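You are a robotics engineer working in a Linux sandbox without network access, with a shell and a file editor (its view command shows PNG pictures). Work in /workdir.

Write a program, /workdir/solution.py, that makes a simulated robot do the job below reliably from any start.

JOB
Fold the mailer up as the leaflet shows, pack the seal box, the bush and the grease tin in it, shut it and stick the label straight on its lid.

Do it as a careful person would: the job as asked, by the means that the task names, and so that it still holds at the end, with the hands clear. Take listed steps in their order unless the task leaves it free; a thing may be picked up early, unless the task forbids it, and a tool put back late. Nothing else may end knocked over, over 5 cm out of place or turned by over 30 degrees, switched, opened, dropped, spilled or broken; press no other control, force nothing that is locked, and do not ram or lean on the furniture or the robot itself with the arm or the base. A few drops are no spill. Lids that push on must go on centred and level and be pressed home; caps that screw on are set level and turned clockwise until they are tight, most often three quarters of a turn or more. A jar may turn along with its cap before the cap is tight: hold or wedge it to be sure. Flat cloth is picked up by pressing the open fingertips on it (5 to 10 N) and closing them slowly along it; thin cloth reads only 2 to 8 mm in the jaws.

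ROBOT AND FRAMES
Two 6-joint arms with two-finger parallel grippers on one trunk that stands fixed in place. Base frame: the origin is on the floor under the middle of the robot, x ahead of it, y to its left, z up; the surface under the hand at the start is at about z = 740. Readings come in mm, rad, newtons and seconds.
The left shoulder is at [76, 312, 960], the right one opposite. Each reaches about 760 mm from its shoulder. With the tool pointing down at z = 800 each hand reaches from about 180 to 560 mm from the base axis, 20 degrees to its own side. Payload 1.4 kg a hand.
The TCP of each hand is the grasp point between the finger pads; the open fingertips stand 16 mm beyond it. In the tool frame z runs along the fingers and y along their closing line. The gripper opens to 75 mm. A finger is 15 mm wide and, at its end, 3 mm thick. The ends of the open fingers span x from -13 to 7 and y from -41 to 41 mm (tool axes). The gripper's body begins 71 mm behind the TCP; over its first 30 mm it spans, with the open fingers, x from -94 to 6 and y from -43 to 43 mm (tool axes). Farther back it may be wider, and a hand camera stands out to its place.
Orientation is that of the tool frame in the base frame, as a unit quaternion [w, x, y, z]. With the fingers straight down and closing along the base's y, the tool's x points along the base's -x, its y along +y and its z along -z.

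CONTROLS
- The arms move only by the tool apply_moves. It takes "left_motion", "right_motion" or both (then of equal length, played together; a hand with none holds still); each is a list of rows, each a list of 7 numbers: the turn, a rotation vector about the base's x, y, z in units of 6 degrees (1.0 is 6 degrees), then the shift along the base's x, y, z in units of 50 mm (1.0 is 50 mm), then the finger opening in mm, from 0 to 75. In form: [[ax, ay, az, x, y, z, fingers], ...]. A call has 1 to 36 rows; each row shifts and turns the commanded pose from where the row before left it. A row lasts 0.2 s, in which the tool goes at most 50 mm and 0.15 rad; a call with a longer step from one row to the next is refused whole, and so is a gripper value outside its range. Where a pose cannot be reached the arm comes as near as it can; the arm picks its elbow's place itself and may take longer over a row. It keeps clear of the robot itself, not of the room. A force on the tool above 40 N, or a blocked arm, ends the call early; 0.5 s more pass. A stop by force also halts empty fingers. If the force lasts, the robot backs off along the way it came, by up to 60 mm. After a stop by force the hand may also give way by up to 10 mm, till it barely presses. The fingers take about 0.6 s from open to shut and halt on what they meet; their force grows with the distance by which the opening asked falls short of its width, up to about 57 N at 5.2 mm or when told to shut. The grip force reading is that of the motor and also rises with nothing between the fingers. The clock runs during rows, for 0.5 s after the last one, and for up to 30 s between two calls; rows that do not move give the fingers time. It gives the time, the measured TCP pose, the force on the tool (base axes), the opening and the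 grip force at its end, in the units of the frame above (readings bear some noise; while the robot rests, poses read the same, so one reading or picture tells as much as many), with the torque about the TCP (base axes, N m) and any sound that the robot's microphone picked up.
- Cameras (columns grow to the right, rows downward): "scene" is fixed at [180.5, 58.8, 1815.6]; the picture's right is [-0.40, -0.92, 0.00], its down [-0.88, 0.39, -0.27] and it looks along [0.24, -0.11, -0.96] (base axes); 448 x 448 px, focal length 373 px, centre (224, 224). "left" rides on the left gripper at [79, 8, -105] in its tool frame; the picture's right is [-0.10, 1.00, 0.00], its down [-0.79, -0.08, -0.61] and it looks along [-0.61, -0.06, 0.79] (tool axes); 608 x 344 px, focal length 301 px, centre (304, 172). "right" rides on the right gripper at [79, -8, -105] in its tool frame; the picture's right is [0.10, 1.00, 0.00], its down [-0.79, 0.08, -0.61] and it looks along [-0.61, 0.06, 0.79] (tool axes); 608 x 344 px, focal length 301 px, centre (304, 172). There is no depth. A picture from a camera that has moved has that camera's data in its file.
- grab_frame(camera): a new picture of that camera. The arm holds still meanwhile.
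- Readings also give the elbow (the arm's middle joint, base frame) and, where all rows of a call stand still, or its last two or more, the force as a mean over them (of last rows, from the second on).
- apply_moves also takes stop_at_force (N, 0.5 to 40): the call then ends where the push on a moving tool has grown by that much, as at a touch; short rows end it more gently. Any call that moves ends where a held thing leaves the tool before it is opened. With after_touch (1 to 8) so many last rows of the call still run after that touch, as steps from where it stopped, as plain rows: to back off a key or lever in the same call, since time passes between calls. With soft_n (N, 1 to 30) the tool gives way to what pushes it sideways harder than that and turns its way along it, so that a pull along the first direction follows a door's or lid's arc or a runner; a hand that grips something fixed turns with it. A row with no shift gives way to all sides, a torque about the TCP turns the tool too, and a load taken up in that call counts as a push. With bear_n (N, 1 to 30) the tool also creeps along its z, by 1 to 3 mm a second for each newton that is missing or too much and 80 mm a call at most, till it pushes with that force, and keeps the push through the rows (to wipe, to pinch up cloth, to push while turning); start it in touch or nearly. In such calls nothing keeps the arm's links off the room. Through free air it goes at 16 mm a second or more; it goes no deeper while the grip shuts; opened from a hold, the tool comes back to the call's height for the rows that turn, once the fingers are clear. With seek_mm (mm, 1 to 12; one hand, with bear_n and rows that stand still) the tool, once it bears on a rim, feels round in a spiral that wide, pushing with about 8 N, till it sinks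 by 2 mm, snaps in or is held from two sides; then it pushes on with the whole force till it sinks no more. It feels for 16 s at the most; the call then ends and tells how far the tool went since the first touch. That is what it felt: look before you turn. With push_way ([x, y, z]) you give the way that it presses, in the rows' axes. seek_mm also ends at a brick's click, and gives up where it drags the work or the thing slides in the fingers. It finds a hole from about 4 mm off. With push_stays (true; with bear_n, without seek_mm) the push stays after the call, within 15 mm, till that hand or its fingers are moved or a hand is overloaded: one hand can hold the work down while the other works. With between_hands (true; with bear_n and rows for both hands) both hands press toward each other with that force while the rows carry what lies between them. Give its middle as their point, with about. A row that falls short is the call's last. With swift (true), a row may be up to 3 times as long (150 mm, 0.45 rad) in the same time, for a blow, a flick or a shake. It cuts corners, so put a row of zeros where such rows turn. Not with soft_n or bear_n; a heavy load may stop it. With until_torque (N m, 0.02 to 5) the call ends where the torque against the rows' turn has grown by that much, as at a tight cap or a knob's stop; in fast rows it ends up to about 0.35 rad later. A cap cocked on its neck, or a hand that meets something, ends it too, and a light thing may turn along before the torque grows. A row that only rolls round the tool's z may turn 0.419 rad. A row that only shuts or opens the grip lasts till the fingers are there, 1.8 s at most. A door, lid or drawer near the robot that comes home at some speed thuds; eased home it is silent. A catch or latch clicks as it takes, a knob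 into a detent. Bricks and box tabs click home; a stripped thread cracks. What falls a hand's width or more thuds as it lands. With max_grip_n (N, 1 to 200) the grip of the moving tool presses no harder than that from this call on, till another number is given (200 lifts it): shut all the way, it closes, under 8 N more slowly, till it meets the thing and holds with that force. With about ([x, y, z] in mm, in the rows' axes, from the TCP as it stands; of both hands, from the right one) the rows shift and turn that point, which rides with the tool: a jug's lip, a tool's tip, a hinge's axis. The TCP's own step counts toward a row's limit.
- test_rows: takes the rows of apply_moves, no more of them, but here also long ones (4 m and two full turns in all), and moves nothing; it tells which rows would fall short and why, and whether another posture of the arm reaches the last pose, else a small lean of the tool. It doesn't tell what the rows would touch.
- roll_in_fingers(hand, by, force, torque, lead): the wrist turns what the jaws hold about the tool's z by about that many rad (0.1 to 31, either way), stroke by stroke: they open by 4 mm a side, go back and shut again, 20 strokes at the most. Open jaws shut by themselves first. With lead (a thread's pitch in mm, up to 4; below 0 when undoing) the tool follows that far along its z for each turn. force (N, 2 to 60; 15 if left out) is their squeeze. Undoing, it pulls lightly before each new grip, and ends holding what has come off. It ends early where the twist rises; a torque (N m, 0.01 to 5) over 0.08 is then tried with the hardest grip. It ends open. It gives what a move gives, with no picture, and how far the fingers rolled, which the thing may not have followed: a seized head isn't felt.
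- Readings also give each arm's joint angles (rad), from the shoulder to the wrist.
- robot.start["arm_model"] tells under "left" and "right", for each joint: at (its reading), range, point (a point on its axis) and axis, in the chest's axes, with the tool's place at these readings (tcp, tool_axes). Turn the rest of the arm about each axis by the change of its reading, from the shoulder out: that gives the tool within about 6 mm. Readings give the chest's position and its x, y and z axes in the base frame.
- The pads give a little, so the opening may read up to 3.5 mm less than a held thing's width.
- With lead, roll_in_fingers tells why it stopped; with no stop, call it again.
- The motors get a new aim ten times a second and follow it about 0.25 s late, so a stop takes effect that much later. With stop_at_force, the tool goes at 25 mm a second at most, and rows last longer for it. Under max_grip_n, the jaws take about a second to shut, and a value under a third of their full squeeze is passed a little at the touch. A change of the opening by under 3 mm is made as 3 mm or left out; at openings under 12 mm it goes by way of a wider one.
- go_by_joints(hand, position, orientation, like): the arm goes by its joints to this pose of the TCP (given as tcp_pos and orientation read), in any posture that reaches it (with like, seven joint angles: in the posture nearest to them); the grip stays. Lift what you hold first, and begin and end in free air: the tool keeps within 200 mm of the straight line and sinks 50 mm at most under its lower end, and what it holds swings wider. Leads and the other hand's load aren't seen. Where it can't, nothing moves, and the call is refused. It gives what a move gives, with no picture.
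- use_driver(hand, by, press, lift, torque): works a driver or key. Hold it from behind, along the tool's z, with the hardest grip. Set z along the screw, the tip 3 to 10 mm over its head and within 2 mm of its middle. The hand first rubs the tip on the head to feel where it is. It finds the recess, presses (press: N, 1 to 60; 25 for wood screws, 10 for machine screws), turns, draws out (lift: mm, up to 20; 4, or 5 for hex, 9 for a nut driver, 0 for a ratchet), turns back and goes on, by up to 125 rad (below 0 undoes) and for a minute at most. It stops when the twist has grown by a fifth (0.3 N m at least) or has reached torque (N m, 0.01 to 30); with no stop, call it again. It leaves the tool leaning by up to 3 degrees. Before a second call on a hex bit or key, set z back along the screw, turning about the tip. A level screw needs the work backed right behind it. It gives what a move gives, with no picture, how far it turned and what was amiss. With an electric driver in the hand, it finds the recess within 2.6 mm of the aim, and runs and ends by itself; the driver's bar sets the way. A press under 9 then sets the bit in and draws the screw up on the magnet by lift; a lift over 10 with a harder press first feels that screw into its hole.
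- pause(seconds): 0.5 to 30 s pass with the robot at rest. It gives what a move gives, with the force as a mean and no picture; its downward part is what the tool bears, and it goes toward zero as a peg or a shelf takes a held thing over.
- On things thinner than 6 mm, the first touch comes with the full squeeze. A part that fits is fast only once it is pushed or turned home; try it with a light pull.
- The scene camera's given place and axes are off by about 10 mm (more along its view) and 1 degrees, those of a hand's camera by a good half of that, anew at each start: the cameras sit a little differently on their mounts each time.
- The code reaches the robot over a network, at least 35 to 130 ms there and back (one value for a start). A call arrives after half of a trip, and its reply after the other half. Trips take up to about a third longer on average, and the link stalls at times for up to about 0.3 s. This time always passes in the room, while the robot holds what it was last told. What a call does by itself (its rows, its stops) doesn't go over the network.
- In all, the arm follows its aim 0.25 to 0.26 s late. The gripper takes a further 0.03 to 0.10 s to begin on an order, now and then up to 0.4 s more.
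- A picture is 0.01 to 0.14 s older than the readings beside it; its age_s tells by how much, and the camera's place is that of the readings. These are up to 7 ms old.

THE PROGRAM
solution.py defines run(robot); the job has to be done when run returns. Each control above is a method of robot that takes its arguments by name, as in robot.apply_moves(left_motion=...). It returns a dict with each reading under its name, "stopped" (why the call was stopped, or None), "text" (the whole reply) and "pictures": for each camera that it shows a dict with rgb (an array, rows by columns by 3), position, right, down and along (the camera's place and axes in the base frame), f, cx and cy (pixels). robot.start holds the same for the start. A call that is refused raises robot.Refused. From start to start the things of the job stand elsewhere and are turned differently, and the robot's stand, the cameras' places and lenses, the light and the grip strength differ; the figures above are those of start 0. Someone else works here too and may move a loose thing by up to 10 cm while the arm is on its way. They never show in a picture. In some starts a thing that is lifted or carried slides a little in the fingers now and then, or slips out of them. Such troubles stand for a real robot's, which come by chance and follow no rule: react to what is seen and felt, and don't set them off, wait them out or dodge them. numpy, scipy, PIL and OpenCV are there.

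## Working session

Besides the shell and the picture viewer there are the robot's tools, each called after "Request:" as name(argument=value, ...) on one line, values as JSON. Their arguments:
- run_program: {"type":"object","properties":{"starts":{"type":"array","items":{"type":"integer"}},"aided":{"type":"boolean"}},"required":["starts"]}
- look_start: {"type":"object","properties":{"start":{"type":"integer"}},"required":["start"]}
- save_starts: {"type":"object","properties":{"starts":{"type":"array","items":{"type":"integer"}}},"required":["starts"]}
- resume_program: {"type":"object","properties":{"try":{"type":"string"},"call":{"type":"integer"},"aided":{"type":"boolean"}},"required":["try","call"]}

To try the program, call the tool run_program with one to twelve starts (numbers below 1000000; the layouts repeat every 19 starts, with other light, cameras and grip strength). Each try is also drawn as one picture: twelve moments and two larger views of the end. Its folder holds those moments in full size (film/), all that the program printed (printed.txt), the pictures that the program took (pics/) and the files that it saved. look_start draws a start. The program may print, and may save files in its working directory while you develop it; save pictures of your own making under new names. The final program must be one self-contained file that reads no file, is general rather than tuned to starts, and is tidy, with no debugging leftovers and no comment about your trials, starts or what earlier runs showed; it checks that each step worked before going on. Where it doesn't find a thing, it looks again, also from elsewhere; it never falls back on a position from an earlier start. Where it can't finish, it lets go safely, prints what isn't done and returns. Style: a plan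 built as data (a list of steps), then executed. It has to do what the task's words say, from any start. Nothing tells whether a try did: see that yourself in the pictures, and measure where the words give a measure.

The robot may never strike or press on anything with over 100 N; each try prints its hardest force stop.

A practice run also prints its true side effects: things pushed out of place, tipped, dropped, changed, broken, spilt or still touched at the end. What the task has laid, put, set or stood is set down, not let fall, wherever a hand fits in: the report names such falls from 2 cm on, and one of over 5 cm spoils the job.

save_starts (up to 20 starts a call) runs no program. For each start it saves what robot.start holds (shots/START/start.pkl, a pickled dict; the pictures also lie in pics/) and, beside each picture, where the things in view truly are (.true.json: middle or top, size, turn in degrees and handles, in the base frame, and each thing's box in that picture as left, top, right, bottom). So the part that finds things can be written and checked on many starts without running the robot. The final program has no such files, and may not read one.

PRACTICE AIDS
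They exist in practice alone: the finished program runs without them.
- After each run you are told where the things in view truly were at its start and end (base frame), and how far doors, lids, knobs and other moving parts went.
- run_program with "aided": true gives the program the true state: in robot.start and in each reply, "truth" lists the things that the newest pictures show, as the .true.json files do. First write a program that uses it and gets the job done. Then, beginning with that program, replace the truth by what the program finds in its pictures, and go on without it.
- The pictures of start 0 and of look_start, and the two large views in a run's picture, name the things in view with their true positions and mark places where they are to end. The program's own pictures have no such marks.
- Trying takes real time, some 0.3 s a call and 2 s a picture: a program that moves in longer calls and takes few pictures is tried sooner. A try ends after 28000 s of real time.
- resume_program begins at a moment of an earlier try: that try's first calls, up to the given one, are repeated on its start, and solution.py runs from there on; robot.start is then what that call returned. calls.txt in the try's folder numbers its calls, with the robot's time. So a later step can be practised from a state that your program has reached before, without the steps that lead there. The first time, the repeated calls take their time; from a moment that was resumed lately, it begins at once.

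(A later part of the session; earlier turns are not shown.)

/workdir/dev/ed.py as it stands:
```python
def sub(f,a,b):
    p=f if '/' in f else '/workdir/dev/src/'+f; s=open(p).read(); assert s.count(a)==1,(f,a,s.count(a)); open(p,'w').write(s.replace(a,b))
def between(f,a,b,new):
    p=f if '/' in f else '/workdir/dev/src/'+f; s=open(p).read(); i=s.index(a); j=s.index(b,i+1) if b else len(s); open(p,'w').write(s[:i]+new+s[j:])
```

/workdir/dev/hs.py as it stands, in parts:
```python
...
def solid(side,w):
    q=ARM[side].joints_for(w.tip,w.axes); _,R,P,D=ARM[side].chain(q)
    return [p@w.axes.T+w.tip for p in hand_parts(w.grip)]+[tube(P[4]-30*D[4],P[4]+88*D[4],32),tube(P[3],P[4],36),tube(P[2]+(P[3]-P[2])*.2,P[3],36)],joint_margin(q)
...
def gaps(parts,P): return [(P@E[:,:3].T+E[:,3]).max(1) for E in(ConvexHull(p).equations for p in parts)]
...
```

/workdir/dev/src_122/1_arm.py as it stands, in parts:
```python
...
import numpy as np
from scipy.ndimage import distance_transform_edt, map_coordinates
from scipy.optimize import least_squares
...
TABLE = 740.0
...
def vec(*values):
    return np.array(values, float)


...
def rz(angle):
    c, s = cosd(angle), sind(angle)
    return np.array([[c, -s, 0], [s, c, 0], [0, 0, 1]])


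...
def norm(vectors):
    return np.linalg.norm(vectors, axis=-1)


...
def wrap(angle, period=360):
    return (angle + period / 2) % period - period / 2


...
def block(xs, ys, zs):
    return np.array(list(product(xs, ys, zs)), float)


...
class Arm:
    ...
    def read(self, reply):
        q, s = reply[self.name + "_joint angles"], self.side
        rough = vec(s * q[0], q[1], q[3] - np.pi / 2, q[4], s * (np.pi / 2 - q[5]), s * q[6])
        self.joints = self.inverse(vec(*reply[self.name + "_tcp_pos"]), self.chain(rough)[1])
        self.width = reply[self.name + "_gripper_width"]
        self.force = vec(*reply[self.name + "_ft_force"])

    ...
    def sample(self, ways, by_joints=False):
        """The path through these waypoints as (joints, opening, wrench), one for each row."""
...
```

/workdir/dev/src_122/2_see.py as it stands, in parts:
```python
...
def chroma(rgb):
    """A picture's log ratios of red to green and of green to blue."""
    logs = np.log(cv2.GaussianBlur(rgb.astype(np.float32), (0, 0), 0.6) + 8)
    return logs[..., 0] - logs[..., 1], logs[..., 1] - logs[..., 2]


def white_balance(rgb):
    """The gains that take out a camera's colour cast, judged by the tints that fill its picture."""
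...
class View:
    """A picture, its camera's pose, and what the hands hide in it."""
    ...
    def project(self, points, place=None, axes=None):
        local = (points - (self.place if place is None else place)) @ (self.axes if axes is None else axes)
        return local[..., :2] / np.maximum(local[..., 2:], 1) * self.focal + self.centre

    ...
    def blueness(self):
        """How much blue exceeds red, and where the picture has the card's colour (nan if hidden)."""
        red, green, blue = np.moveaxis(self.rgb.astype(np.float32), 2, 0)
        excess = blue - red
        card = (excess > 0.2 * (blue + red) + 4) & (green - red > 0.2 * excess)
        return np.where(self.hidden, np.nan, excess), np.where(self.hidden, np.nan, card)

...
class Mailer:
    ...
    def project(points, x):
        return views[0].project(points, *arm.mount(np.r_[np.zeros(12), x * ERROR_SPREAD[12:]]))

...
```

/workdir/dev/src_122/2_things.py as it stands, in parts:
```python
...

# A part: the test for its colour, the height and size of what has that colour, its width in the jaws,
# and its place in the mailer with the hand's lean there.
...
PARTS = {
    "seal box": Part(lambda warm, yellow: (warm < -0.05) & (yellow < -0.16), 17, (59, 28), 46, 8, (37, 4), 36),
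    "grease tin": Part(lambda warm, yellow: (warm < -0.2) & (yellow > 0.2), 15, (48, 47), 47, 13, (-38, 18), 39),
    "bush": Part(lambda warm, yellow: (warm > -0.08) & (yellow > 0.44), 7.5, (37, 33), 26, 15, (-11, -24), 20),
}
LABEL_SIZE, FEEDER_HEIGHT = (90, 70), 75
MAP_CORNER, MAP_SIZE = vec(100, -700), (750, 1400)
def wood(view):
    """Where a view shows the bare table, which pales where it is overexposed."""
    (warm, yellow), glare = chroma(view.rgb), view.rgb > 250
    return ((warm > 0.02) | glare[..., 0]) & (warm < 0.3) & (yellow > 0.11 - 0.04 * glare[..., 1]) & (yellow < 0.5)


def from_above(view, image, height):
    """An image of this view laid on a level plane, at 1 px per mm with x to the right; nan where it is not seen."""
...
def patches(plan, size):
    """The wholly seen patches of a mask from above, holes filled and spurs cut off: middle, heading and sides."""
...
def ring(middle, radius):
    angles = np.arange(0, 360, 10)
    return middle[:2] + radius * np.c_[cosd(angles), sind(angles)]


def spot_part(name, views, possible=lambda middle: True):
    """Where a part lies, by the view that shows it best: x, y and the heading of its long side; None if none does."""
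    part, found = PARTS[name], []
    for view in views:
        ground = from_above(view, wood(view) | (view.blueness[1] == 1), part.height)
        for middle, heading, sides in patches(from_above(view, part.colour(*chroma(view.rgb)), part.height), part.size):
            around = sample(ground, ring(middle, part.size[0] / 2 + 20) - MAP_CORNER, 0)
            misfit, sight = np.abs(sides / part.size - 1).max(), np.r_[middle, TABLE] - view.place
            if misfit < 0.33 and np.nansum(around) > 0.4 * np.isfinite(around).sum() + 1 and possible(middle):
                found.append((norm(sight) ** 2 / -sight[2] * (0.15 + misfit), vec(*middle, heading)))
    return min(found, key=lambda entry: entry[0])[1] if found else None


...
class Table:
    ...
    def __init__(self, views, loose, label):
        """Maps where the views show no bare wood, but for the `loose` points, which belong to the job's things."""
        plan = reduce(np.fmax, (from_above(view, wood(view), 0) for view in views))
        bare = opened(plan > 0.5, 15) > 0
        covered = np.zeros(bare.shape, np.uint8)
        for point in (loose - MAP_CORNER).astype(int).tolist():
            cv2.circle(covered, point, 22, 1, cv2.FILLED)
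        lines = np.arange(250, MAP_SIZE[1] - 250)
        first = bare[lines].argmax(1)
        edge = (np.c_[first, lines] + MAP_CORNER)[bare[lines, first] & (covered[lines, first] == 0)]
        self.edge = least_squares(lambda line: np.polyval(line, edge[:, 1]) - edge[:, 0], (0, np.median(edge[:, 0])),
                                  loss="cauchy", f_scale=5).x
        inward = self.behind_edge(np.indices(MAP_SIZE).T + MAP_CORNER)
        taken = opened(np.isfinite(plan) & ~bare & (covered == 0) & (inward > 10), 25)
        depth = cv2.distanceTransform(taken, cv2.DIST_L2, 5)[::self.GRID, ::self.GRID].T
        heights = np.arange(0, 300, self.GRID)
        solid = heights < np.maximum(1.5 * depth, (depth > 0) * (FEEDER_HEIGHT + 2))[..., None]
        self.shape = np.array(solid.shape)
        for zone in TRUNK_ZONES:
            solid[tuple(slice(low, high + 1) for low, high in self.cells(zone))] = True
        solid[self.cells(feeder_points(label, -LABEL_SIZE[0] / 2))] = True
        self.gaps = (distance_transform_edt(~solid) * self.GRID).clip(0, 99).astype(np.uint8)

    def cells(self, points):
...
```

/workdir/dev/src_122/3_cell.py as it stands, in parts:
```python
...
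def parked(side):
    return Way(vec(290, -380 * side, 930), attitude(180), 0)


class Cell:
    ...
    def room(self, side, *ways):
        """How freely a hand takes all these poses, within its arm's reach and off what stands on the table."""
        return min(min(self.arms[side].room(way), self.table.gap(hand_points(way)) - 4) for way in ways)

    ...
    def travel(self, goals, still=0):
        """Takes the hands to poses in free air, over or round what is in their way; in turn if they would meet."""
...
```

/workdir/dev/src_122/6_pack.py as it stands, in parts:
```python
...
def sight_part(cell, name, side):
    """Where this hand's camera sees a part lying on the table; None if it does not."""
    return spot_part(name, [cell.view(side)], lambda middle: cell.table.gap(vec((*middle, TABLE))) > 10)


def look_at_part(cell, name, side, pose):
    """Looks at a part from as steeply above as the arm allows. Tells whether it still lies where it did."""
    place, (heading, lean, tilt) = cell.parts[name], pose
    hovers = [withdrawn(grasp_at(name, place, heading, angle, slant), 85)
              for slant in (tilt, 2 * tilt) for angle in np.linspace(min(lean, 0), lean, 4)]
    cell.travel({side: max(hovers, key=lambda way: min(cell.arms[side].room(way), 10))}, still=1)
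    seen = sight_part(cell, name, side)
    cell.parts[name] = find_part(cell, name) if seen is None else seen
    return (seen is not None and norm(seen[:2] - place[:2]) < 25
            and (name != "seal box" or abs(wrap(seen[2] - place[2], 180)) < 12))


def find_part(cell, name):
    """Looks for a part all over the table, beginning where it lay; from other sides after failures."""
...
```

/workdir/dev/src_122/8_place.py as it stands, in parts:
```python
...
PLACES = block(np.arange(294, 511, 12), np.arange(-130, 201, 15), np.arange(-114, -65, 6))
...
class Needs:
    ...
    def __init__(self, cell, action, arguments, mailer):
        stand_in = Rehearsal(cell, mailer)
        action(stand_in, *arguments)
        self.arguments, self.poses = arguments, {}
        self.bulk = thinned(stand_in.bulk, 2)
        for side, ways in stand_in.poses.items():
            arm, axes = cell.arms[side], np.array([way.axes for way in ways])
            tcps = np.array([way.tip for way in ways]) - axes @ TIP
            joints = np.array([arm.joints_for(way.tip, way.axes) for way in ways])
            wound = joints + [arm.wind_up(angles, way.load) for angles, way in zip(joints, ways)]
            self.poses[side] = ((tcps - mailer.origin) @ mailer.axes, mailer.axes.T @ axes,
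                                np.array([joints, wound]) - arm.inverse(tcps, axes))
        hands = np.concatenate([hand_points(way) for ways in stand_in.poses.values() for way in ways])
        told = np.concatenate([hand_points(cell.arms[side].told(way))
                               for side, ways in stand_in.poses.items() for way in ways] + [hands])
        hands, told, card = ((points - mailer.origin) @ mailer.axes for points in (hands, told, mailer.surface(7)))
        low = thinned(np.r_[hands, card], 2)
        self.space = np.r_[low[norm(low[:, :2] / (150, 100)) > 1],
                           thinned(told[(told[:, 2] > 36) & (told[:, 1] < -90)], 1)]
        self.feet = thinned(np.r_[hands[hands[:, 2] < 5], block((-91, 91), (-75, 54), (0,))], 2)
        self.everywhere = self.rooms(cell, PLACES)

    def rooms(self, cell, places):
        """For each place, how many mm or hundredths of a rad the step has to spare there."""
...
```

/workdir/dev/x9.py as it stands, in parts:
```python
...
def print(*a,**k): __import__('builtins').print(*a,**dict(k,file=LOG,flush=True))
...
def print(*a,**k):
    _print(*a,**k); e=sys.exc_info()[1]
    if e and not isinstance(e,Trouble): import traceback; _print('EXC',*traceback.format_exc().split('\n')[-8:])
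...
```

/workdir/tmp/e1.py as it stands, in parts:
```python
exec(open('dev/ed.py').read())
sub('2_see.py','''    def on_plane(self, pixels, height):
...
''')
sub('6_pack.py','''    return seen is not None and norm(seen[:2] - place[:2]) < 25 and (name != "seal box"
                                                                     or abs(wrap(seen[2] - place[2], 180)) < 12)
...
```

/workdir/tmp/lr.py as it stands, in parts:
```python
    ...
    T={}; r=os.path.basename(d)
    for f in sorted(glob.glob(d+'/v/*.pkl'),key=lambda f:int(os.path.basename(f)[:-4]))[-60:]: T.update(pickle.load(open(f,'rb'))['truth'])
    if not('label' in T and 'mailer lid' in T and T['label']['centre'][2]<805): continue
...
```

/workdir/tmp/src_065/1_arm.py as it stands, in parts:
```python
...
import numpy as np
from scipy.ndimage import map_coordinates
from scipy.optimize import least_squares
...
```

View /workdir/tmp/a.png

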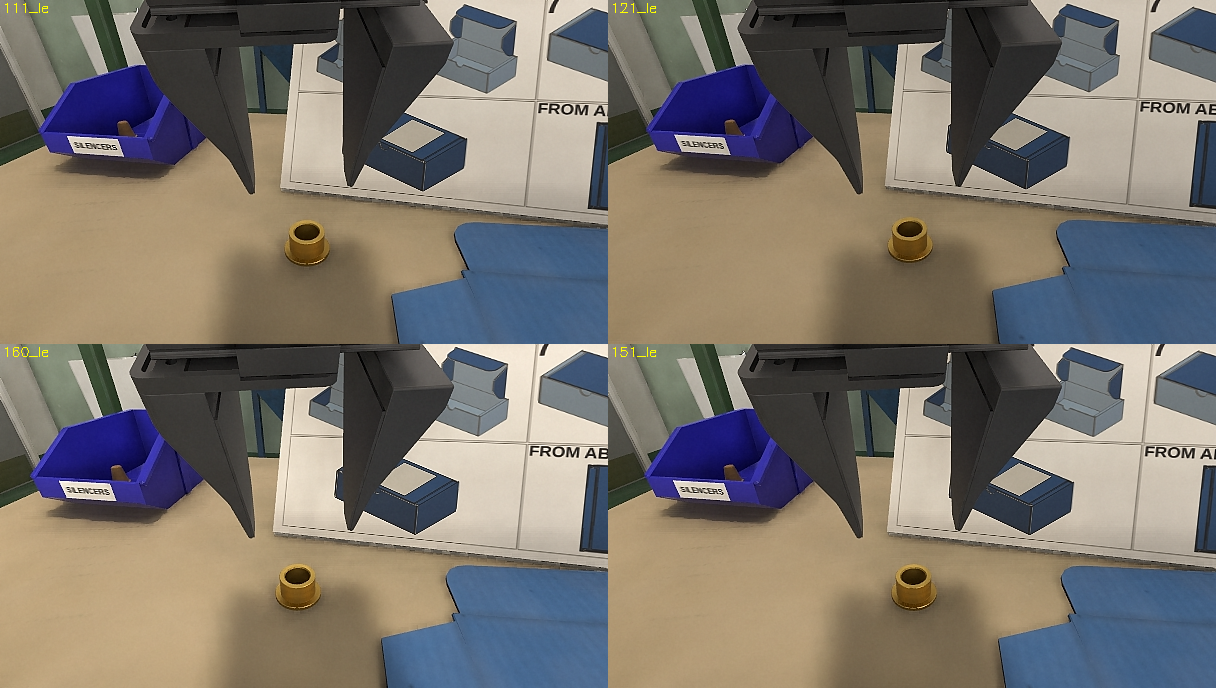

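```bash
cd /workdir; cat dev/L.py | head -40; sed -n 86,137p dev/src/2_things.py; ls runs/121_start144/v | head -70 | tr '\n' ' '; ls runs/121_start144/st | sort -n | head -3
```

```text
import glob,pickle,json,time,sys
for f in sorted(glob.glob('/workdir/dev/src/*.py')): exec(compile(open(f).read(),f,'exec'))
np.set_printoptions(precision=1,suppress=True,linewidth=200)
def start(i): return pickle.load(open(f'/workdir/shots/{i}/start.pkl','rb'))
def truth(i):
    tr={}
    for c in('left','right','scene'):
        for t in json.load(open(f'/workdir/shots/{i}/pics/000_{c}.true.json'))['things']: tr[t['name']]=t
    return tr
def sheet(T,cols,out='/workdir/tmp/a.png',scale=1):
    T=[cv2.resize(t,None,fx=scale,fy=scale,interpolation=cv2.INTER_AREA if scale<1 else cv2.INTER_CUBIC) for t in T]
    h=max(t.shape[0] for t in T); w=max(t.shape[1] for t in T); S=np.zeros((h*-(-len(T)//cols),w*min(cols,len(T)),3),'u1')
    for k,t in enumerate(T): S[h*(k//cols):,w*(k%cols):][:t.shape[0],:t.shape[1]]=t
    cv2.imwrite(out,S[...,::-1])
    """Where the views best show a white label on a dark feeder amid bare wood: x, y and turn; None if nowhere."""
    def masks(view):
        bare = wood(view)
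        red, _, blue = np.median(view.rgb[bare], 0) if bare.any() else (0, 0, 255)
        return (view.rgb.min(2) > min(1.35 * blue, 240),
                (view.rgb[..., 0] < 0.7 * red) & ~bare & (view.blueness[1] != 1), bare)

    plans = np.array([[from_above(view, mask, FEEDER_HEIGHT)[::4, ::4].copy() for mask in masks(view)]
                      for view in views])
    shares, found = np.nansum(plans, 0) / (np.isfinite(plans).sum(0) + 0.2), []
    for turn in range(-145, -34, 5):
        u, v = np.moveaxis((np.indices((81, 81)).T - 40) * 4 @ rz(turn)[:2, :2], 2, 0)
        label = (abs(u) < 35) & (abs(v) < 45)
        zones = label, (abs(u) < 55) & (abs(v - 38) < 55) & ~label, abs(np.hypot(u, v - 30) - 115) < 10
        merit = np.prod([cv2.filter2D(share, -1, zone / zone.sum()) for share, zone in zip(shares, zones)], 0)
        _, best, _, spot = cv2.minMaxLoc(merit)
        found.append((best, *(MAP_CORNER + 4 * vec(*spot)), turn))
    merit, *place = max(found)
    return vec(*place) if merit > 0.1 else None


def fit_label(view, middle, axes, any_height=False):
    """By how much (x, y, turn, z) the label is seen off this pose, and the share of its outline that bears it out."""
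    unprinted = cv2.morphologyEx(view.rgb, cv2.MORPH_CLOSE, disc(7)) + 8.0
    white, tint = np.where(view.hidden, np.nan, unprinted.min(2)), np.log(unprinted[..., 0] / unprinted[..., 2])
    half = vec(*LABEL_SIZE[::-1], 0) / 2
    normals = np.repeat([(1, 0, 0), (0, 1, 0), (-1, 0, 0), (0, -1, 0)], 16, 0)
    tangents = np.cross(UP, normals)
    rim = (normals + tangents * np.tile(np.linspace(-0.85, 0.85, 16), 4)[:, None]) * half
    within = view.project(middle + 0.6 * rim @ axes.T)
    neutral = abs(tint - np.nanmedian(np.r_[sample(tint, within), 0]).clip(-0.25, 0.25)) < 0.15
    paper = white > np.where(neutral, 0.5, 0.75) * np.nanpercentile(np.r_[sample(white, within), 100], 80)
    x = np.zeros(4)

    def project(points, x):
        return view.project(middle + (*x[:2], x[3] * any_height) + points @ (rz(x[2]) @ axes).T)

    for reach in (24, 12, 6, 3):
        pixels, across = outward(lambda points: project(points, x), rim, tangents, normals)
        found, drop = find_edges(white, paper, pixels, across, reach)
        good = np.nan_to_num(drop) > 0.2
        x = least_squares(lambda x: np.r_[((project(rim, x) - found) * across).sum(1)[good], x * 0.05],
                          x, loss="cauchy", f_scale=reach / 4).x
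    return x, good.mean()


def feeder_points(label, front):
    """Points that fill the feeder under a label at this place, from this far along the label on."""
    points = block(np.arange(-58, 59, 3), np.arange(front, 95, 3), np.arange(FEEDER_HEIGHT, 40, -5))
    return points @ rz(label[2]).T + (*label[:2], TABLE)


002.pkl 002_scene.png 004.pkl 004_right.png 005.pkl 005_left.png 007.pkl 007_right.png 008.pkl 008_left.png 010.pkl 010_right.png 011.pkl 011_left.png 013.pkl 013_right.png 014.pkl 014_left.png 017.pkl 017_right.png 019.pkl 019_right.png 021.pkl 021_right.png 023.pkl 023_right.png 025.pkl 025_right.png 027.pkl 027_right.png 029.pkl 029_right.png 031.pkl 031_right.png 034.pkl 034_left.png 036.pkl 036_left.png 038.pkl 038_left.png 040.pkl 040_left.png 042.pkl 042_left.png 044.pkl 044_left.png 046.pkl 046_left.png 048.pkl 048_left.png 052.pkl 052_left.png 063.pkl 063_left.png 074.pkl 074_left.png 094.pkl 094_right.png 095.pkl 095_left.png 097.pkl 097_right.png 098.pkl 098_left.png 099.pkl 099_scene.png 102.pkl 102_right.png 108.pkl 108_right.png 49.pkl
113.pkl
127.pkl
```

```bash
cd /workdir; sed -n 1,92p dev/src/3_cell.py; sed -n 286,394p dev/src/3_cell.py
```

```text
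# ---------------------------------------------------------------- the robot and what it knows

class Side:
    """Turns poses given for the mailer's right side into waypoints for its right or left side."""

    def __init__(self, mailer, sign):
        self.origin, self.sign = mailer.origin, sign
        self.turn = mailer.axes * (sign, 1, 1)
        self.folds = {name.replace(NAME[sign] + " ", ""): angle for name, angle in mailer.folds.items()}

    def spot(self, panel, u, v, folds=()):
        """Where a point of the blank is with these creases changed, and the way that its inner face looks."""
        folds = {**self.folds, **dict(folds)}
        axes, shifts = Mailer((0, 0, 0), {name: folds.get(name.replace("right ", ""), 0) for name in PANELS}).frames()
        number = list(PANELS).index(panel if panel in PANELS else "right " + panel)
        return axes[number] @ vec(u, v, 0) + shifts[number] - UP * TABLE, axes[number][:, 2]

    def way(self, point, axes, grip, finger=0, force=(0, 0, 0), pace=40):
        """Puts the end of a pad (finger +1 or -1, by the tool's y) or the middle (0) at `point`, pushing there."""
        offset = self.turn @ axes[:, 1] * finger * grip / 2
        force = self.turn @ vec(*force)
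        return Way(self.origin + self.turn @ vec(*point) - offset, self.turn @ axes * (1, self.sign, 1),
                   grip, np.r_[force, np.cross(offset / 1000, force)], pace)

    def pushing(self, way, *force):
        return way._replace(load=np.r_[self.turn @ vec(*force), 0, 0, 0], pace=6)

    def shifted(self, way, *shift, pace=30):
        return way._replace(tip=way.tip + self.turn @ vec(*shift), load=np.zeros(6), pace=pace)


def raised(way, height, pace=40):
    return way._replace(tip=way.tip + UP * height, load=np.zeros(6), pace=pace)


def parked(side):
    return Way(vec(290, -380 * side, 930), attitude(180), 0)


class Cell:
    """The robot, its arms, and the latest knowledge of the mailer and the table."""

    def __init__(self, robot):
        self.robot = robot
        self.arms = {side: Arm(side, robot.start) for side in NAME}
        self.gains = {camera: white_balance(picture["rgb"]) for camera, picture in robot.start["pictures"].items()}
        self.mailer = Mailer((340, 0, -90))
        self.table = self.label = self.held_part = self.held_label = None
        self.parts, self.needs, self.keep_clear = {}, {}, np.zeros((0, 3))
        self.clicked, self.views, self.failures = False, [], []

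    def side(self, sign):
        return Side(self.mailer, sign)

    def room(self, side, *ways):
        """How freely a hand takes all these poses, within its arm's reach and off what stands on the table."""
        return min(min(self.arms[side].room(way), self.table.gap(hand_points(way)) - 4) for way in ways)

    def move(self, paths, by_joints=False, free=False, still=0, grip_force=None):
        """Takes the hands along their waypoints together; `free` says that they end touching nothing."""
        samples = {side: self.arms[side].sample(ways, by_joints) for side, ways in paths.items()}
        count = max(map(len, samples.values())) + still
        for side, path in samples.items():
            if min(joint_margin(joints) for joints, _, _ in path) < 0:
                raise Trouble(f"the {NAME[side]} hand cannot reach there")
            path += path[-1:] * (count - len(path))
        options = {"max_grip_n": grip_force} if grip_force else {}
        done = 0
        while done < count:
            done += self.play({side: path[done:done + 36] for side, path in samples.items()}, options)
        for side, ways in paths.items():
            self.arms[side].goal = ways[-1]
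            if free:
                self.arms[side].trim()

    def travel(self, goals, still=0):
        """Takes the hands to poses in free air, over or round what is in their way; in turn if they would meet."""
        routes = {side: route(self, side, goals) if self.table else [goals[side]] for side in goals}
        if len(goals) > 1:
            right, left = ([Way(*arm.pose(joints), grip) for joints, grip, _ in arm.sample(routes[side], True)]
                           for side, arm in self.arms.items())
            gaps = [self.arms_gap({RIGHT: a, LEFT: b}) for a, b in zip(right, left)]
            if min(gaps) < min(25, gaps[0], gaps[-1]):
                for side in sorted((LEFT, RIGHT), key=lambda side: -self.arms_gap({side: goals[side]})):
                    self.travel({side: goals[side]}, still)
                return
        self.move(routes, True, True, still)

    def arms_gap(self, ways):
        """How far the arms are apart, up to 50 mm, with the hands at these poses or else where they are."""
        right, left = (ways.get(side, self.arms[side].goal) for side in (RIGHT, LEFT))
        points = self.arms[LEFT].body(left)
        while legs[0][0]:
            legs.insert(0, (before[legs[0][0]], legs[0][0]))
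        unjudged = set(legs[:-1]) - judged
        if not unjudged:
            return [stops[b] for _, b in legs[:-1]]
        for leg in unjudged:
            costs[leg] += risk(*leg)
        judged |= unjudged


# ---------------------------------------------------------------- calibration

def calibration_poses(arm, mailer, count, variant):
    """Poses, as unlike each other as can be, from which the hand's camera sees the blank."""
    random, poses = np.random.default_rng(variant), []
    for _ in range(4000):
        axes = attitude(random.uniform(30, 330), random.uniform(-30, 25), random.uniform(-35, 35))
        sight = axes @ vec(-0.4, 0, 0.92)
        target = mailer.origin + mailer.axes @ vec(random.uniform(-50, 50), random.uniform(0, 80), 0)
        way = Way(target - sight * random.uniform(240, 380) + axes @ (TIP - arm.camera_place), axes, 75)
        points = hand_points(way)
        if (sight[2] < -0.75 and points[:, 2].min() > TABLE + 105 and 215 < points[:, 0].min()
                and points[:, 0].max() < 560 and joint_margin(arm.joints_for(way.tip, axes)) > 0.15):
            poses.append(way)
        if len(poses) == 120:
            break
    if len(poses) < count:
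        raise Trouble("the blank is not seen within reach")
    postures = np.array([arm.joints_for(way.tip, way.axes) for way in poses]) * (1, 1, 1, 1.5, 1.5, 0.7)
    picks = [np.argmin(norm(postures - postures.mean(0)))]
    while len(picks) < count:
        picks.append(np.argmax(norm(postures[:, None] - postures[picks]).min(1)))
    return [poses[k] for k in picks[:1] + sorted(picks[1:], key=lambda k: postures[k, 5])]


def fit_errors(cell, sights, fingers):
    """Fits both arms' errors and the blank's place to the camera poses and fingertips seen so far."""
    arms, start = list(cell.arms.values()), cell.mailer

    def misfit(x):
        mailer, parts = start.changed(x[36:]), [x[36:] / (50, 50, 20)]
        for arm, errors in zip(arms, x[:36].reshape(2, 18)):
            parts.append((errors - ERROR_MEAN) / ERROR_SPREAD)
            for view, place, axes, weight in (sight for sight in sights if sight[0].side == arm.side):
                camera = arm.camera(view.joints, view.torques, errors)
                parts.append(weight @ np.r_[mailer.axes.T @ (camera[0] - mailer.origin) - place,
                                            turn_of(mailer.axes.T @ camera[1] @ axes.T) * 3.5])
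            if arm.side in fingers:
                points, found, across = fingers[arm.side]
                parts.append(((sights[0][0].project(points, *arm.mount(errors)) - found) * across).sum(1))
        return np.concatenate(parts)

    x = least_squares(misfit, np.r_[arms[0].errors, arms[1].errors, 0, 0, 0], loss="soft_l1", f_scale=2,
                      x_scale=np.r_[ERROR_SPREAD, ERROR_SPREAD, 3, 3, 1], max_nfev=8).x
    cell.mailer = start.changed(x[36:])
    for arm, errors in zip(arms, x[:36].reshape(2, 18)):
        arm.errors = errors
        arm.goal = Way(*arm.pose(arm.aim), arm.goal.grip)
    return np.sqrt(np.mean(misfit(x) ** 2))


def calibrate(cell, variant):
    """Learns each arm's errors from pictures of the flat blank and of the fingertips. Returns the pictures."""
    cell.park(RIGHT, LEFT)
    views = [cell.scene_view()] + survey(cell, (0, 20, -20)[variant])
    cell.mailer = search_place(Mailer((340, 0, -90)), views, (180, 260, 54))
    sights, fingers = [], {}
    for side, arm in cell.arms.items():
        own = []
        for way in calibration_poses(arm, cell.mailer, 8, variant):
            cell.move({side: [way]}, True, True, still=1)
            view = cell.view(side)
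            own.append(view)
            weight = locate_camera(cell.mailer, view)
            if weight is not None:
                back = cell.mailer.axes.T
                sights.append((view, back @ (view.place - cell.mailer.origin), back @ view.axes,
                               weight @ np.kron(np.eye(2), back.T)))
                fit_errors(cell, sights, fingers)
        if sum(view.side == side for view, *_ in sights) < 5:
            raise Trouble(f"the {arm.name} camera does not see the blank's outline")
        fingers[side] = locate_fingers(arm, own)
        misfit = fit_errors(cell, sights, fingers)
        cell.park(side)
        views += own
    if misfit > 2.5:
        raise Trouble("the pictures of the blank do not agree")
    for view in views[1:]:
        arm = cell.arms[view.side]
        view.place, view.axes = arm.camera(view.joints, view.torques, arm.errors)
    return views[1:]


def lookouts(side, turn=0):
    return [Way(vec(x, -y * side, z), attitude(180 + turn * side, lean), 0)
            for x, y, z, lean in ((250, 480, 920, -12), (250, 300, 900, -18), (330, 150, 930, 0), (400, 380, 940, 0))]


def survey(cell, turn):
    """Pictures of the table to either side, near and far."""
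    views = []
    for right, left in zip(lookouts(RIGHT, turn), lookouts(LEFT, turn)):
        cell.move({RIGHT: [right], LEFT: [left]}, True, True, still=1)
        views += [cell.view(side) for side in NAME]
    cell.park(RIGHT, LEFT)
    return views
```

```bash
cd /workdir; grep -n "def search_place" -A28 dev/src/2_see.py; grep -n "def placed" -A8 dev/src/*.py; sed -n 1,57p dev/src/8_place.py; sed -n 208,240p dev/src/8_place.py
```

```text
272:def search_place(mailer, views, span):
273-    """The place within `span` (x, y, turn) at which most of the mailer lies on the card's colour."""
274-    body = (mailer.surface(12) - mailer.origin) @ mailer.axes
275-    maps = [np.pad(np.minimum(view.votes, 2 * view.votes), 1) for view in views]
276-    place = mailer.place
277-    for scale in (1, 0.2):
278-        dx, dy, turns = (np.linspace(-s, s, n) * scale for s, n in zip(span, (21, 21, 13)))
279-        shifts, scores = block(dx + place[0], dy + place[1], (TABLE,)), 0
280-        points = np.array([body @ rz(place[2] + turn).T + shifts[:, None] for turn in turns], np.float32)
281-        for view, merit in zip(views, maps):
282-            spot = (view.project(points) + 1.5).clip(0, np.array(merit.shape[::-1]) - 1).astype(int)
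283-            scores = scores + merit[spot[..., 1], spot[..., 0]].sum(-1)
284-        turn, shift = np.unravel_index(np.argmax(scores), scores.shape)
285-        place = vec(*shifts[shift, :2], place[2] + turns[turn])
286-    return Mailer(place, mailer.folds)
287-
288-
289-def refine(mailer, views, creases, reaches, give=0.2):
290-    """Fits the mailer's place, these creases and small errors of the cameras to the edges in the views.
291-
292-    `give` is the weight, in px per mm, that keeps the place where it was. The views take their new poses.
293-    """
294-    count = 3 + len(creases)
295-    weights = np.r_[np.full(3, give), np.full(len(creases), 0.3), np.tile((1, 1, 1, 4, 4, 4), len(views))]
296-
297-    def changed(x):
298-        folds = ((name, mailer.folds[name] + d) for name, d in zip(creases, x[3:]))
299-        return mailer.changed(x[:3], folds), [(view.read[0] + d[:3], rotation(d[3:]) @ view.read[1])
300-                                              for view, d in zip(views, x[count:].reshape(-1, 6))]
dev/src/8_place.py:41:def placed(places, points):
dev/src/8_place.py-42-    """Points given in the mailer's frame, for each of these places of it."""
dev/src/8_place.py-43-    turns = Rotation.from_rotvec(np.outer(places[:, 2], UP), degrees=True).as_matrix()
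dev/src/8_place.py-44-    return points @ turns.transpose(0, 2, 1) + (places * (1, 1, 0) + TABLE * UP)[:, None], turns
dev/src/8_place.py-45-
dev/src/8_place.py-46-
dev/src/8_place.py-47-def thinned(points, axis):
dev/src/8_place.py-48-    """Of the points in each 8 mm column along this axis, the one that is least along it."""
dev/src/8_place.py-49-    points = points[np.argsort(points[:, axis])]


# ---------------------------------------------------------------- making room

USUAL_PLACE, SLIDE_COST = vec(430, -20, -92), 25
PLACES = block(np.arange(294, 511, 12), np.arange(-130, 201, 15), np.arange(-114, -65, 6))


class Rehearsal(Cell):
    """A stand-in for the cell that notes the hands' poses instead of moving them."""

    def __init__(self, cell, mailer):
        vars(self).update(vars(cell), arms=deepcopy(cell.arms), mailer=mailer, parts={}, clicked=False)
        self.poses, self.bulk = defaultdict(list), np.zeros((0, 3))
        self.home()
        self.poses.clear()

    def move(self, paths, by_joints=False, free=False, still=0, grip_force=None):
        for side, ways in paths.items():
            arm = self.arms[side]
            self.poses[side] += ways
            arm.goal, arm.width = ways[-1], 66
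            arm.joints = arm.aim = arm.joints_for(arm.goal.tip, arm.goal.axes)

    def travel(self, goals, still=0):
        self.move({side: [way] for side, way in goals.items()})

    def aim(self, side, creases=()):
        return self.side(side)

    def watch(self, folds, ranges=None):
        return self.mailer.changed(folds={name: angle + 2.5 for name, angle in folds.items()})

    def grips(self, side, name):
        return True

    def clamps(self, side, excess):
        return False


def placed(places, points):
    """Points given in the mailer's frame, for each of these places of it."""
    turns = Rotation.from_rotvec(np.outer(places[:, 2], UP), degrees=True).as_matrix()
    return points @ turns.transpose(0, 2, 1) + (places * (1, 1, 0) + TABLE * UP)[:, None], turns


def thinned(points, axis):
    """Of the points in each 8 mm column along this axis, the one that is least along it."""
    points = points[np.argsort(points[:, axis])]
    columns = np.round(np.delete(points, axis, 1) / 8) @ (1, 1000)
    return points[np.unique(columns, return_index=True)[1]]


class Needs:
    """What a step asks of the mailer's place: the hands' poses, and the space that the arms and the card take."""

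    def __init__(self, cell, action, arguments, mailer):
            drags[side] = unit(drag) * min(norm(drag), 9)
    cell.move({side: path[-1:] for side, path in paths.items()})
    let_go(cell, RIGHT, LEFT)
    return shift * pair[0][1] * 0.85


def slide(cell, place):
    by_wall = cell.mailer.folds["front wall"] > 50 and cell.mailer.folds["lid"] < 70
    cell.look(shift=(slide_by_wall if by_wall else slide_by_pressing)(cell, place - cell.mailer.place))


def make_room(cell, steps):
    """Clears the parts away and slides the mailer till the first of these steps can be done. Returns its arguments."""
    slides = 0
    for _ in range(12):
        chosen = schedule(cell, steps, slides)
        place, needs = chosen[0]
        card = (cell.mailer.surface(14) - cell.mailer.origin) @ cell.mailer.axes
        swept = np.concatenate([*placed(np.linspace(cell.mailer.place, place, 6), card)[0]]
                               + [placed(spot[None], later.space)[0][0] for spot, later in chosen])
        cell.keep_clear = thinned(swept[swept[:, 2] < TABLE + 28], 2)
        in_the_way = [name for name, spot in cell.parts.items()
                      if distance_to(part_rim(name, spot), cell.keep_clear).min() < 16]
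        if in_the_way and steps[0].action is not pack:
            move_aside(cell, in_the_way[0])
        elif (place != cell.mailer.place).any():
            slide(cell, place)
            slides += 1
        else:
            cell.home()
            return needs.arguments
    raise Trouble("the mailer does not go where there is room for the step")
```

```bash
cd /workdir; cat > tmp/e2.py <<'EOF'
exec(open('dev/ed.py').read())
sub('2_see.py','''        shifts, scores = block(dx + place[0], dy + place[1], (TABLE,)), 0
        points = np.array([body @ rz(place[2] + turn).T + shifts[:, None] for turn in turns], np.float32)
        for view, merit in zip(views, maps):
            spot = (view.project(points) + 1.5).clip(0, np.array(merit.shape[::-1]) - 1).astype(int)
            scores = scores + merit[spot[..., 1], spot[..., 0]].sum(-1)
''','''        shifts = block(dx + place[0], dy + place[1], (TABLE,))
        scores = np.zeros((len(turns), len(shifts)))
        for turn, score in zip(turns, scores):
            points = body @ rz(place[2] + turn).T + shifts[:, None]
            for view, merit in zip(views, maps):
                spot = (view.project(points) + 1.5).clip(0, np.array(merit.shape[::-1]) - 1).astype(int)
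                score += merit[spot[..., 1], spot[..., 0]].sum(-1)
''')
sub('8_place.py','''        self.everywhere = self.rooms(cell, PLACES)
''','''        self.everywhere = np.concatenate([self.rooms(cell, places) for places in np.array_split(PLACES, 40)])
''')
sub('2_things.py','''        self.gaps = (distance_transform_edt(~solid) * self.GRID).clip(0, 99).astype(np.uint8)
''','''        self.gaps = np.full(solid.shape, 99, np.uint8)
        for height, layer in zip(heights, np.moveaxis(solid, 2, 0)):
            beside = self.GRID * cv2.distanceTransform((~layer).astype(np.uint8), cv2.DIST_L2, cv2.DIST_MASK_PRECISE)
            self.gaps[:] = np.minimum(self.gaps, np.hypot(beside[..., None], np.float32(heights - height)))
''')
sub('1_arm.py','from scipy.ndimage import distance_transform_edt, map_coordinates','from scipy.ndimage import map_coordinates')
EOF
python3 tmp/e2.py; grep -n distance_transform_edt dev/src/*.py; sed -i 's|print(f"{tag:22s} rss|print(f"{time.process_time():5.1f} {tag:22s} rss|' tmp/mem.py; OMP_NUM_THREADS=1 python3 tmp/mem.py; sed -n 126,180p dev/src/3_cell.py
```

```text
  0.5 import                 rss 95 anon 46 peak 95
  0.5 state                  rss 98 anon 49 peak 98
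  0.6 views                  rss 120 anon 69 peak 120
  3.8 search                 rss 150 anon 98 peak 183
  4.6 locate                 rss 191 anon 137 peak 191
  4.7 fingers                rss 204 anon 149 peak 216
  6.1 label                  rss 197 anon 140 peak 238
  8.6 parts                  rss 214 anon 156 peak 214
  9.8 table                  rss 239 anon 180 peak 239
[ 408. -448.  -55.] [ 408. -448.  -55.] 1.5873015873015872e-05 1
  9.8 free                   rss 239 anon 180 peak 239
 19.5 rehearse               rss 240 anon 180 peak 240
        for side, arm in self.arms.items():
            arm.goal = goals[side]

    def send(self, motions, options):
        """Gives the robot these rows. Returns what went wrong, if anything did."""
        try:
            reply = self.robot.apply_moves(**motions, **options)
            fault = reply["stopped"] or ("out of reach" in reply["text"] and "an arm fell short")
        except self.robot.Refused as refusal:
            reply, fault = self.robot.pause(seconds=0.5), str(refusal)
        self.take(reply)
        return fault

    def take(self, reply):
        self.clicked |= "click" in reply["text"]
        for arm in self.arms.values():
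            arm.read(reply)

    def hands(self):
        return [part @ axes.T + tip for arm in self.arms.values()
                for tip, axes in [arm.pose()] for part in hand_parts(arm.width)]

    def picture(self, camera):
        picture = self.robot.grab_frame(camera=camera)["pictures"][camera]
        return {**picture, "rgb": (picture["rgb"] * self.gains[camera]).round().clip(0, 255).astype(np.uint8)}

    def view(self, side):
        arm = self.arms[side]
        picture = self.picture(arm.name)
        place, axes = arm.camera(arm.joints, arm.gravity(arm.joints), arm.errors)
        view = View(picture, place, axes, [part for part in self.hands() if norm(part.mean(0) - place) > 40] + [TRUNK])
        view.side, view.joints, view.torques = side, arm.joints, arm.gravity(arm.joints)
        return view

    def scene_view(self):
        picture = self.picture("scene")
        axes = np.c_[picture["right"], picture["down"], picture["along"]]
        return View(picture, vec(*picture["position"]), axes, self.hands() + [TRUNK])

    def home(self):
        """Takes the hands to where their cameras overlook the mailer from its front corners."""
        frame = Mailer(self.mailer.place.clip((340, -120, -105), (460, 120, -75)))
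        self.travel({side: Side(frame, side).way((150, -85, 215), attitude(-35, 20), 75 * (not self.holds(side)))
                     for side in NAME})
        for arm in self.arms.values():
            arm.most_force = 30

    def abreast(self, side):
        """The pose from which a hand's camera overlooks the mailer from its side."""
        ways = [self.side(side).way((165, v, 180), attitude(head, 28), 75 * (not self.holds(side)))
                for v in (0, -25, 30, -50, 60, -85, 90) for head in (-10, 15, -30)]
        return max(ways, key=lambda way: min(self.arms[side].room(way), 15))

    def holds(self, side):
        return bool(self.held_label and side == RIGHT or self.held_part and side == self.held_part[0])
```

```bash
cd /workdir; cat > tmp/ps.py <<'EOF'
exec(open('dev/L.py').read())
def load(R,n):
    d=pickle.load(open(f'{R}/v/{n:03d}.pkl','rb')); v=object.__new__(View); v.__dict__.update(d['v']); v.rgb=cv2.imread(f'{R}/v/{n:03d}_{d["tag"]}.png')[...,::-1].copy()
    v.hidden=np.unpackbits(v.hidden)[:v.rgb[...,0].size].reshape(v.rgb.shape[:2])>0; return v,d
out=[]
for R in sorted(glob.glob('runs/12[01]_start*')+glob.glob('runs/119_start*'))[int(sys.argv[1])::2]:
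    ns=sorted(int(f.split('/')[-1][:-4]) for f in glob.glob(R+'/v/*.pkl'))
    for n in [n for n in ns if 33<n<130 or (n>=130 and n%5==0 and n<620)]:
        d=pickle.load(open(f'{R}/v/{n:03d}.pkl','rb'))
        if d['tag']!='left': continue
        v,d=load(R,n); ch=chroma(v.rgb); g=wood(v)|(v.blueness[1]==1)
        for name,part in PARTS.items():
            t=d['truth'].get(name); ground=None
            for middle,heading,sides in patches(from_above(v,part.colour(*ch),part.height),part.size):
                if ground is None: ground=from_above(v,g,part.height)
                around=sample(ground,ring(middle,part.size[0]/2+20)-MAP_CORNER,0); sight=np.r_[middle,TABLE]-v.place
                ok=np.nansum(around)>0.4*np.isfinite(around).sum()+1
                out.append((R,n,name,middle,sides,norm(sight[:2])/-sight[2],ok,vec(*t['centre']) if t else None,norm(sight)))
pickle.dump(out,open(f'tmp/ps{sys.argv[1]}.pkl','wb'))
EOF
(OMP_NUM_THREADS=1 timeout 500 python3 tmp/ps.py 0 & OMP_NUM_THREADS=1 timeout 500 python3 tmp/ps.py 1; wait); cat > tmp/ps2.py <<'EOF'
import pickle,numpy as np
np.set_printoptions(precision=1,suppress=True,linewidth=200)
O=pickle.load(open('tmp/ps0.pkl','rb'))+pickle.load(open('tmp/ps1.pkl','rb'))
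for name in('bush','grease tin','seal box'):
    A=np.array([(o[5],*o[4]) for o in O if o[2]==name and o[6] and o[7] is not None and np.linalg.norm(o[7][:2]-o[3])<35 and o[7][2]<750])
    print(name)
    for lo,hi in (0,.25),(.25,.5),(.5,.75),(.75,1),(1,1.3),(1.3,1.6),(1.6,2),(2,4):
        B=A[(A[:,0]>=lo)&(A[:,0]<hi)]
        if len(B): print(' ',lo,hi,len(B),np.percentile(B[:,1],(10,50,90)),np.percentile(B[:,2],(10,50,90)))
    F=[o for o in O if o[2]==name and o[6] and o[7] is not None and np.linalg.norm(o[7][:2]-o[3])>=45 and o[7][2]<750]
    print(' false',len(F)); [print('   ',o[0][5:],o[1],o[3],o[4],round(o[5],1)) for o in F[:8]]
EOF
python3 tmp/ps2.py
```

```text
bush
  0 0.25 6 [32.5 32.5 33.5] [31.5 32.5 32.5]
  0.25 0.5 29 [34.4 35.5 36.5] [31.5 32.5 34. ]
  0.5 0.75 11 [37.5 39.  41.5] [31.5 32.5 33.7]
  0.75 1 20 [41.5 43.5 45.6] [31.5 32.5 33.1]
  1 1.3 15 [44.3 47.9 49.7] [31.1 32.3 32.7]
  1.3 1.6 8 [50.6 52.8 55.4] [30.7 31.6 32.3]
  1.6 2 2 [55.1 55.5 56. ] [30.6 30.7 30.9]
 false 1
    121_start145 74 [167.1 -15.7] [54.6 12.3] 2.3
grease tin
  0 0.25 2 [46.7 47.5 48.3] [46.6 47.  47.4]
  0.25 0.5 20 [47.9 48.2 49.3] [47.2 47.9 47.9]
  0.5 0.75 14 [48.6 50.  51.2] [47.3 47.9 48.6]
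  0.75 1 13 [49.3 50.7 51.5] [46.5 47.5 48.4]
  1 1.3 10 [43.4 52.3 54.5] [24.7 47.2 47.9]
  1.3 1.6 8 [49.2 55.3 59.2] [27.6 47.5 48.9]
  1.6 2 2 [49.2 54.3 59.3] [32.1 38.8 45.5]
 false 10
    119_start140 76 [177.2  -8.1] [109.5  16.5] 1.1
    119_start140 90 [176.2  12.1] [80.5 15.5] 1.0
    119_start140 107 [175.3 -41.8] [161.5  18.5] 1.2
    119_start140 127 [175.7  -5.9] [125.5  17.5] 1.1
    121_start146 112 [828.6 281.6] [122.5  42.5] 2.3
    121_start150 92 [840.2 101.5] [56.5 18.5] 2.4
    121_start150 123 [836.6 201.6] [115.5  30.5] 2.4
    121_start150 126 [829.6 134.7] [118.5  39.5] 2.6
seal box
  0 0.25 5 [59.2 59.6 59.9] [28.  28.1 28.3]
  0.25 0.5 29 [59.1 59.6 60.3] [27.9 28.2 28.4]
  0.5 0.75 9 [59.  59.8 60.1] [27.9 28.1 28.4]
  0.75 1 9 [59.5 59.9 60.1] [27.9 28.1 28.3]
  1 1.3 4 [48.2 59.6 61. ] [27.7 28.3 28.7]
  1.3 1.6 4 [59.3 60.2 60.9] [26.4 28.1 28.5]
  1.6 2 2 [58.2 58.4 58.5] [25.9 26.1 26.2]
 false 3
    121_start146 112 [827.3 352.2] [45.5 13.5] 2.2
    121_start146 126 [825.5 353.9] [48.9 13.8] 2.2
    119_start143 420 [810.9 -72.3] [109.3  12.8] 2.3
```

```bash
cd /workdir; cat > tmp/e3.py <<'EOF'
exec(open('dev/ed.py').read())
between('2_things.py','# A part: the test','LABEL_SIZE, FEEDER','''# A part: the test for its colour; the height, size and depth of what has that colour; its width and the grip's
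# force in the jaws; and its place in the mailer with the hand's lean there.
Part = namedtuple("Part", "colour height size depth width force place lean")
PARTS = {
    "seal box": Part(lambda warm, yellow: (warm < -0.05) & (yellow < -0.16), 17, (59, 28), 0, 46, 8, (37, 4), 36),
    "grease tin": Part(lambda warm, yellow: (warm < -0.2) & (yellow > 0.2), 15, (47, 47), 5, 47, 13, (-38, 18), 39),
    "bush": Part(lambda warm, yellow: (warm > -0.08) & (yellow > 0.44), 7.5, (31, 33), 15, 26, 15, (-11, -24), 20),
}
''')
sub('2_things.py','''            around = sample(ground, ring(middle, part.size[0] / 2 + 20) - MAP_CORNER, 0)
            misfit, sight = np.abs(sides / part.size - 1).max(), np.r_[middle, TABLE] - view.place
''','''            sight = np.r_[middle, TABLE] - view.place
            stretched = part.size + vec(part.depth * norm(sight[:2]) / -sight[2], 0)
            around = sample(ground, ring(middle, stretched[0] / 2 + 20) - MAP_CORNER, 0)
            misfit = np.abs(sides / stretched - 1).max()
''')
sub('6_pack.py','''    cell.travel({side: max(hovers, key=lambda way: min(cell.arms[side].room(way), 10))}, still=1)
    seen = sight_part(cell, name, side)
    cell.parts[name] = find_part(cell, name) if seen is None else seen
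    return (seen is not None and norm(seen[:2] - place[:2]) < 25
            and (name != "seal box" or abs(wrap(seen[2] - place[2], 180)) < 12))
''','''    hover = max(hovers, key=lambda way: min(cell.arms[side].room(way), 10))
    cell.travel({side: hover}, still=1)
    seen = sight_part(cell, name, side)
    cell.parts[name] = find_part(cell, name) if seen is None else seen
    if seen is None:
        cell.travel({side: hover, -side: parked(-side)})
    off = cell.parts[name] - place
    return norm(off[:2]) < 25 and (name != "seal box" or abs(wrap(off[2], 180)) < 12)
''')
EOF
python3 tmp/e3.py; grep -n "\.size\b" dev/src/*.py; cat > tmp/t173.py <<'EOF'
exec(open('dev/L.py').read())
import re
P='runs/122_start173/pics/'
g=white_balance(cv2.imread(P+'000_left.png')[...,::-1])
for n in (92,101,103,105,107,111,121,160,1002,1006,1046,1048,1052):
    try: j=json.load(open(P+f'{n:03d}_left.json'))
    except Exception as e: continue
    rgb=(cv2.imread(P+f'{n:03d}_left.png')[...,::-1]*g).round().clip(0,255).astype('u1')
    v=View(dict(j,rgb=rgb),vec(*j['position']),np.c_[j['right'],j['down'],j['along']],[])
    print(n,{k:spot_part(k,[v]) for k in PARTS})
EOF
python3 tmp/t173.py; sed -n 225,286p dev/src/3_cell.py
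```

```text
dev/src/2_things.py:67:        for middle, heading, sides in patches(from_above(view, part.colour(*chroma(view.rgb)), part.height), part.size):
dev/src/2_things.py:69:            stretched = part.size + vec(part.depth * norm(sight[:2]) / -sight[2], 0)
dev/src/6_pack.py:13:        return ring(place, PARTS[name].size[1] / 2)
92 {'seal box': None, 'grease tin': None, 'bush': array([575.4, 330.1, 180. ])}
101 {'seal box': None, 'grease tin': array([507.2, 511. ,  81.9]), 'bush': array([641.4, 341. ,  18.4])}
103 {'seal box': None, 'grease tin': array([499.3, 496.9,  45. ]), 'bush': array([625.9, 341.3, 180. ])}
105 {'seal box': None, 'grease tin': None, 'bush': array([626.6, 337.7,  30.3])}
107 {'seal box': None, 'grease tin': array([494.2, 497.4,  45. ]), 'bush': array([620.1, 340.3, 180. ])}
111 {'seal box': None, 'grease tin': None, 'bush': array([650.5, 338.9,   3.4])}
121 {'seal box': None, 'grease tin': None, 'bush': array([649.9, 338.7,   3.8])}
160 {'seal box': None, 'grease tin': None, 'bush': array([650.9, 339.3,  24.8])}
1002 {'seal box': None, 'grease tin': None, 'bush': None}
1006 {'seal box': None, 'grease tin': None, 'bush': None}
1046 {'seal box': None, 'grease tin': None, 'bush': None}
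1048 {'seal box': None, 'grease tin': None, 'bush': None}
1052 {'seal box': array([436.8,  46.9,   7.9]), 'grease tin': None, 'bush': array([608.2, 334.5, 180. ])}
        """Looks from close by. Returns the mailer's side, shifted by what this hand is off by here."""
        view, seen = self.look_closely(side, creases)
        tip = self.arms[side].pose()[0]
        true_tip = view.place + view.axes @ view.read[1].T @ (tip - view.read[0])
        self.mailer = Mailer(self.mailer.place, seen.folds)
        frame = Side(seen, side)
        frame.origin = frame.origin + tip - true_tip
        return frame

    def grips(self, side, name):
        """Whether this part is in the fingers."""
        if abs(self.arms[side].width - PARTS[name].width) > 12:
            self.held_part = None
        return bool(self.held_part)

    def clamps(self, side, excess):
        """Whether something keeps the fingers this much wider than they were told to be."""
        return bool(self.arms[side].width > self.arms[side].goal.grip + excess)

    def park(self, *sides):
        self.travel({side: parked(side) for side in sides})


def route(cell, side, goals):
    """The waypoints by which an arm gets to its goal soonest while it keeps off everything."""
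    arm, start, end = cell.arms[side], cell.arms[side].goal, goals[side]
    points = np.r_[obstacles(cell), cell.arms[-side].body(goals.get(-side, cell.arms[-side].goal))]
    frame = cell.side(side)
    held, narrowest = (70 if cell.held_label else 30, arm.width) if cell.holds(side) else (0, 0)

    def clearances(joints, grip):
        """The gaps of the hand, of what it holds and of the arm to the loose things, the fixed ones and the robot."""
        way, links = Way(*arm.pose(joints), max(grip, narrowest)), arm.links(joints)
        cloud, (tcp, axes) = hand_points(way), arm.chain(joints)[:2]
        return np.r_[hand_gap(way, points), cell.table.gap(cloud), cloud[:, 2].min() - TABLE,
                     vec(norm(way.tip - points).min(), cell.table.gap(way.tip[None]), way.tip[2] - TABLE) - held,
                     vec(norm(links[:, None] - points).min(), cell.table.gap(links)) - LINK_RADIUS + 8,
                     4 * trunk_gap(hand_points(Way(tcp + axes @ TIP, axes, 75))),
                     2 * (trunk_gap(links) - LINK_OFF_TRUNK)]

    def risk(a, b):
        """What a leg lacks in clearance. Near the start and the goal, the gaps may be as small as they are there."""
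        count = 2 + int(np.abs(joints[a] - joints[b]) @ (20, 20, 20, 12, 10, 6) * 0.7)
        gaps = vec(*(clearances(joints[a] + (joints[b] - joints[a]) * k,
                                stops[a].grip + (stops[b].grip - stops[a].grip) * k)
                     for k in np.linspace(0, 1, count + 1)))
        growth = 3 * np.arange(count + 1)[:, None]
        wanted = np.minimum(gaps[0] + growth if a == 0 else 24, gaps[-1] + growth[::-1] if b == 1 else 24)
        return ((wanted.clip(max=24) - 2 - gaps).clip(0).max(1) ** 2).sum() / 40

    detours = [frame.way(point, attitude(head, 25), 0)
               for point, head in (((215, -35, 135), -90), ((190, -90, 240), -35))]
    for way in start, end:
        detours += [raised(way, 60), raised(way, 150), withdrawn(way, 70), frame.shifted(way, 80, -20, 30),
                    frame.shifted(way, 0, -60, 30)]
    stops = [start, end] + [way._replace(grip=min(start.grip, end.grip), pace=end.pace)
                            for way in detours if arm.room(way) > 4]
    joints = np.array([arm.aim] + [arm.joints_for(way.tip, way.axes) for way in stops[1:]])
    costs, judged = norm(joints[:, None] - joints) + 0.1, set()
    while True:
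        before, legs = shortest_path(costs, indices=0, return_predecessors=True)[1], [(1, 1)]
        while legs[0][0]:
```

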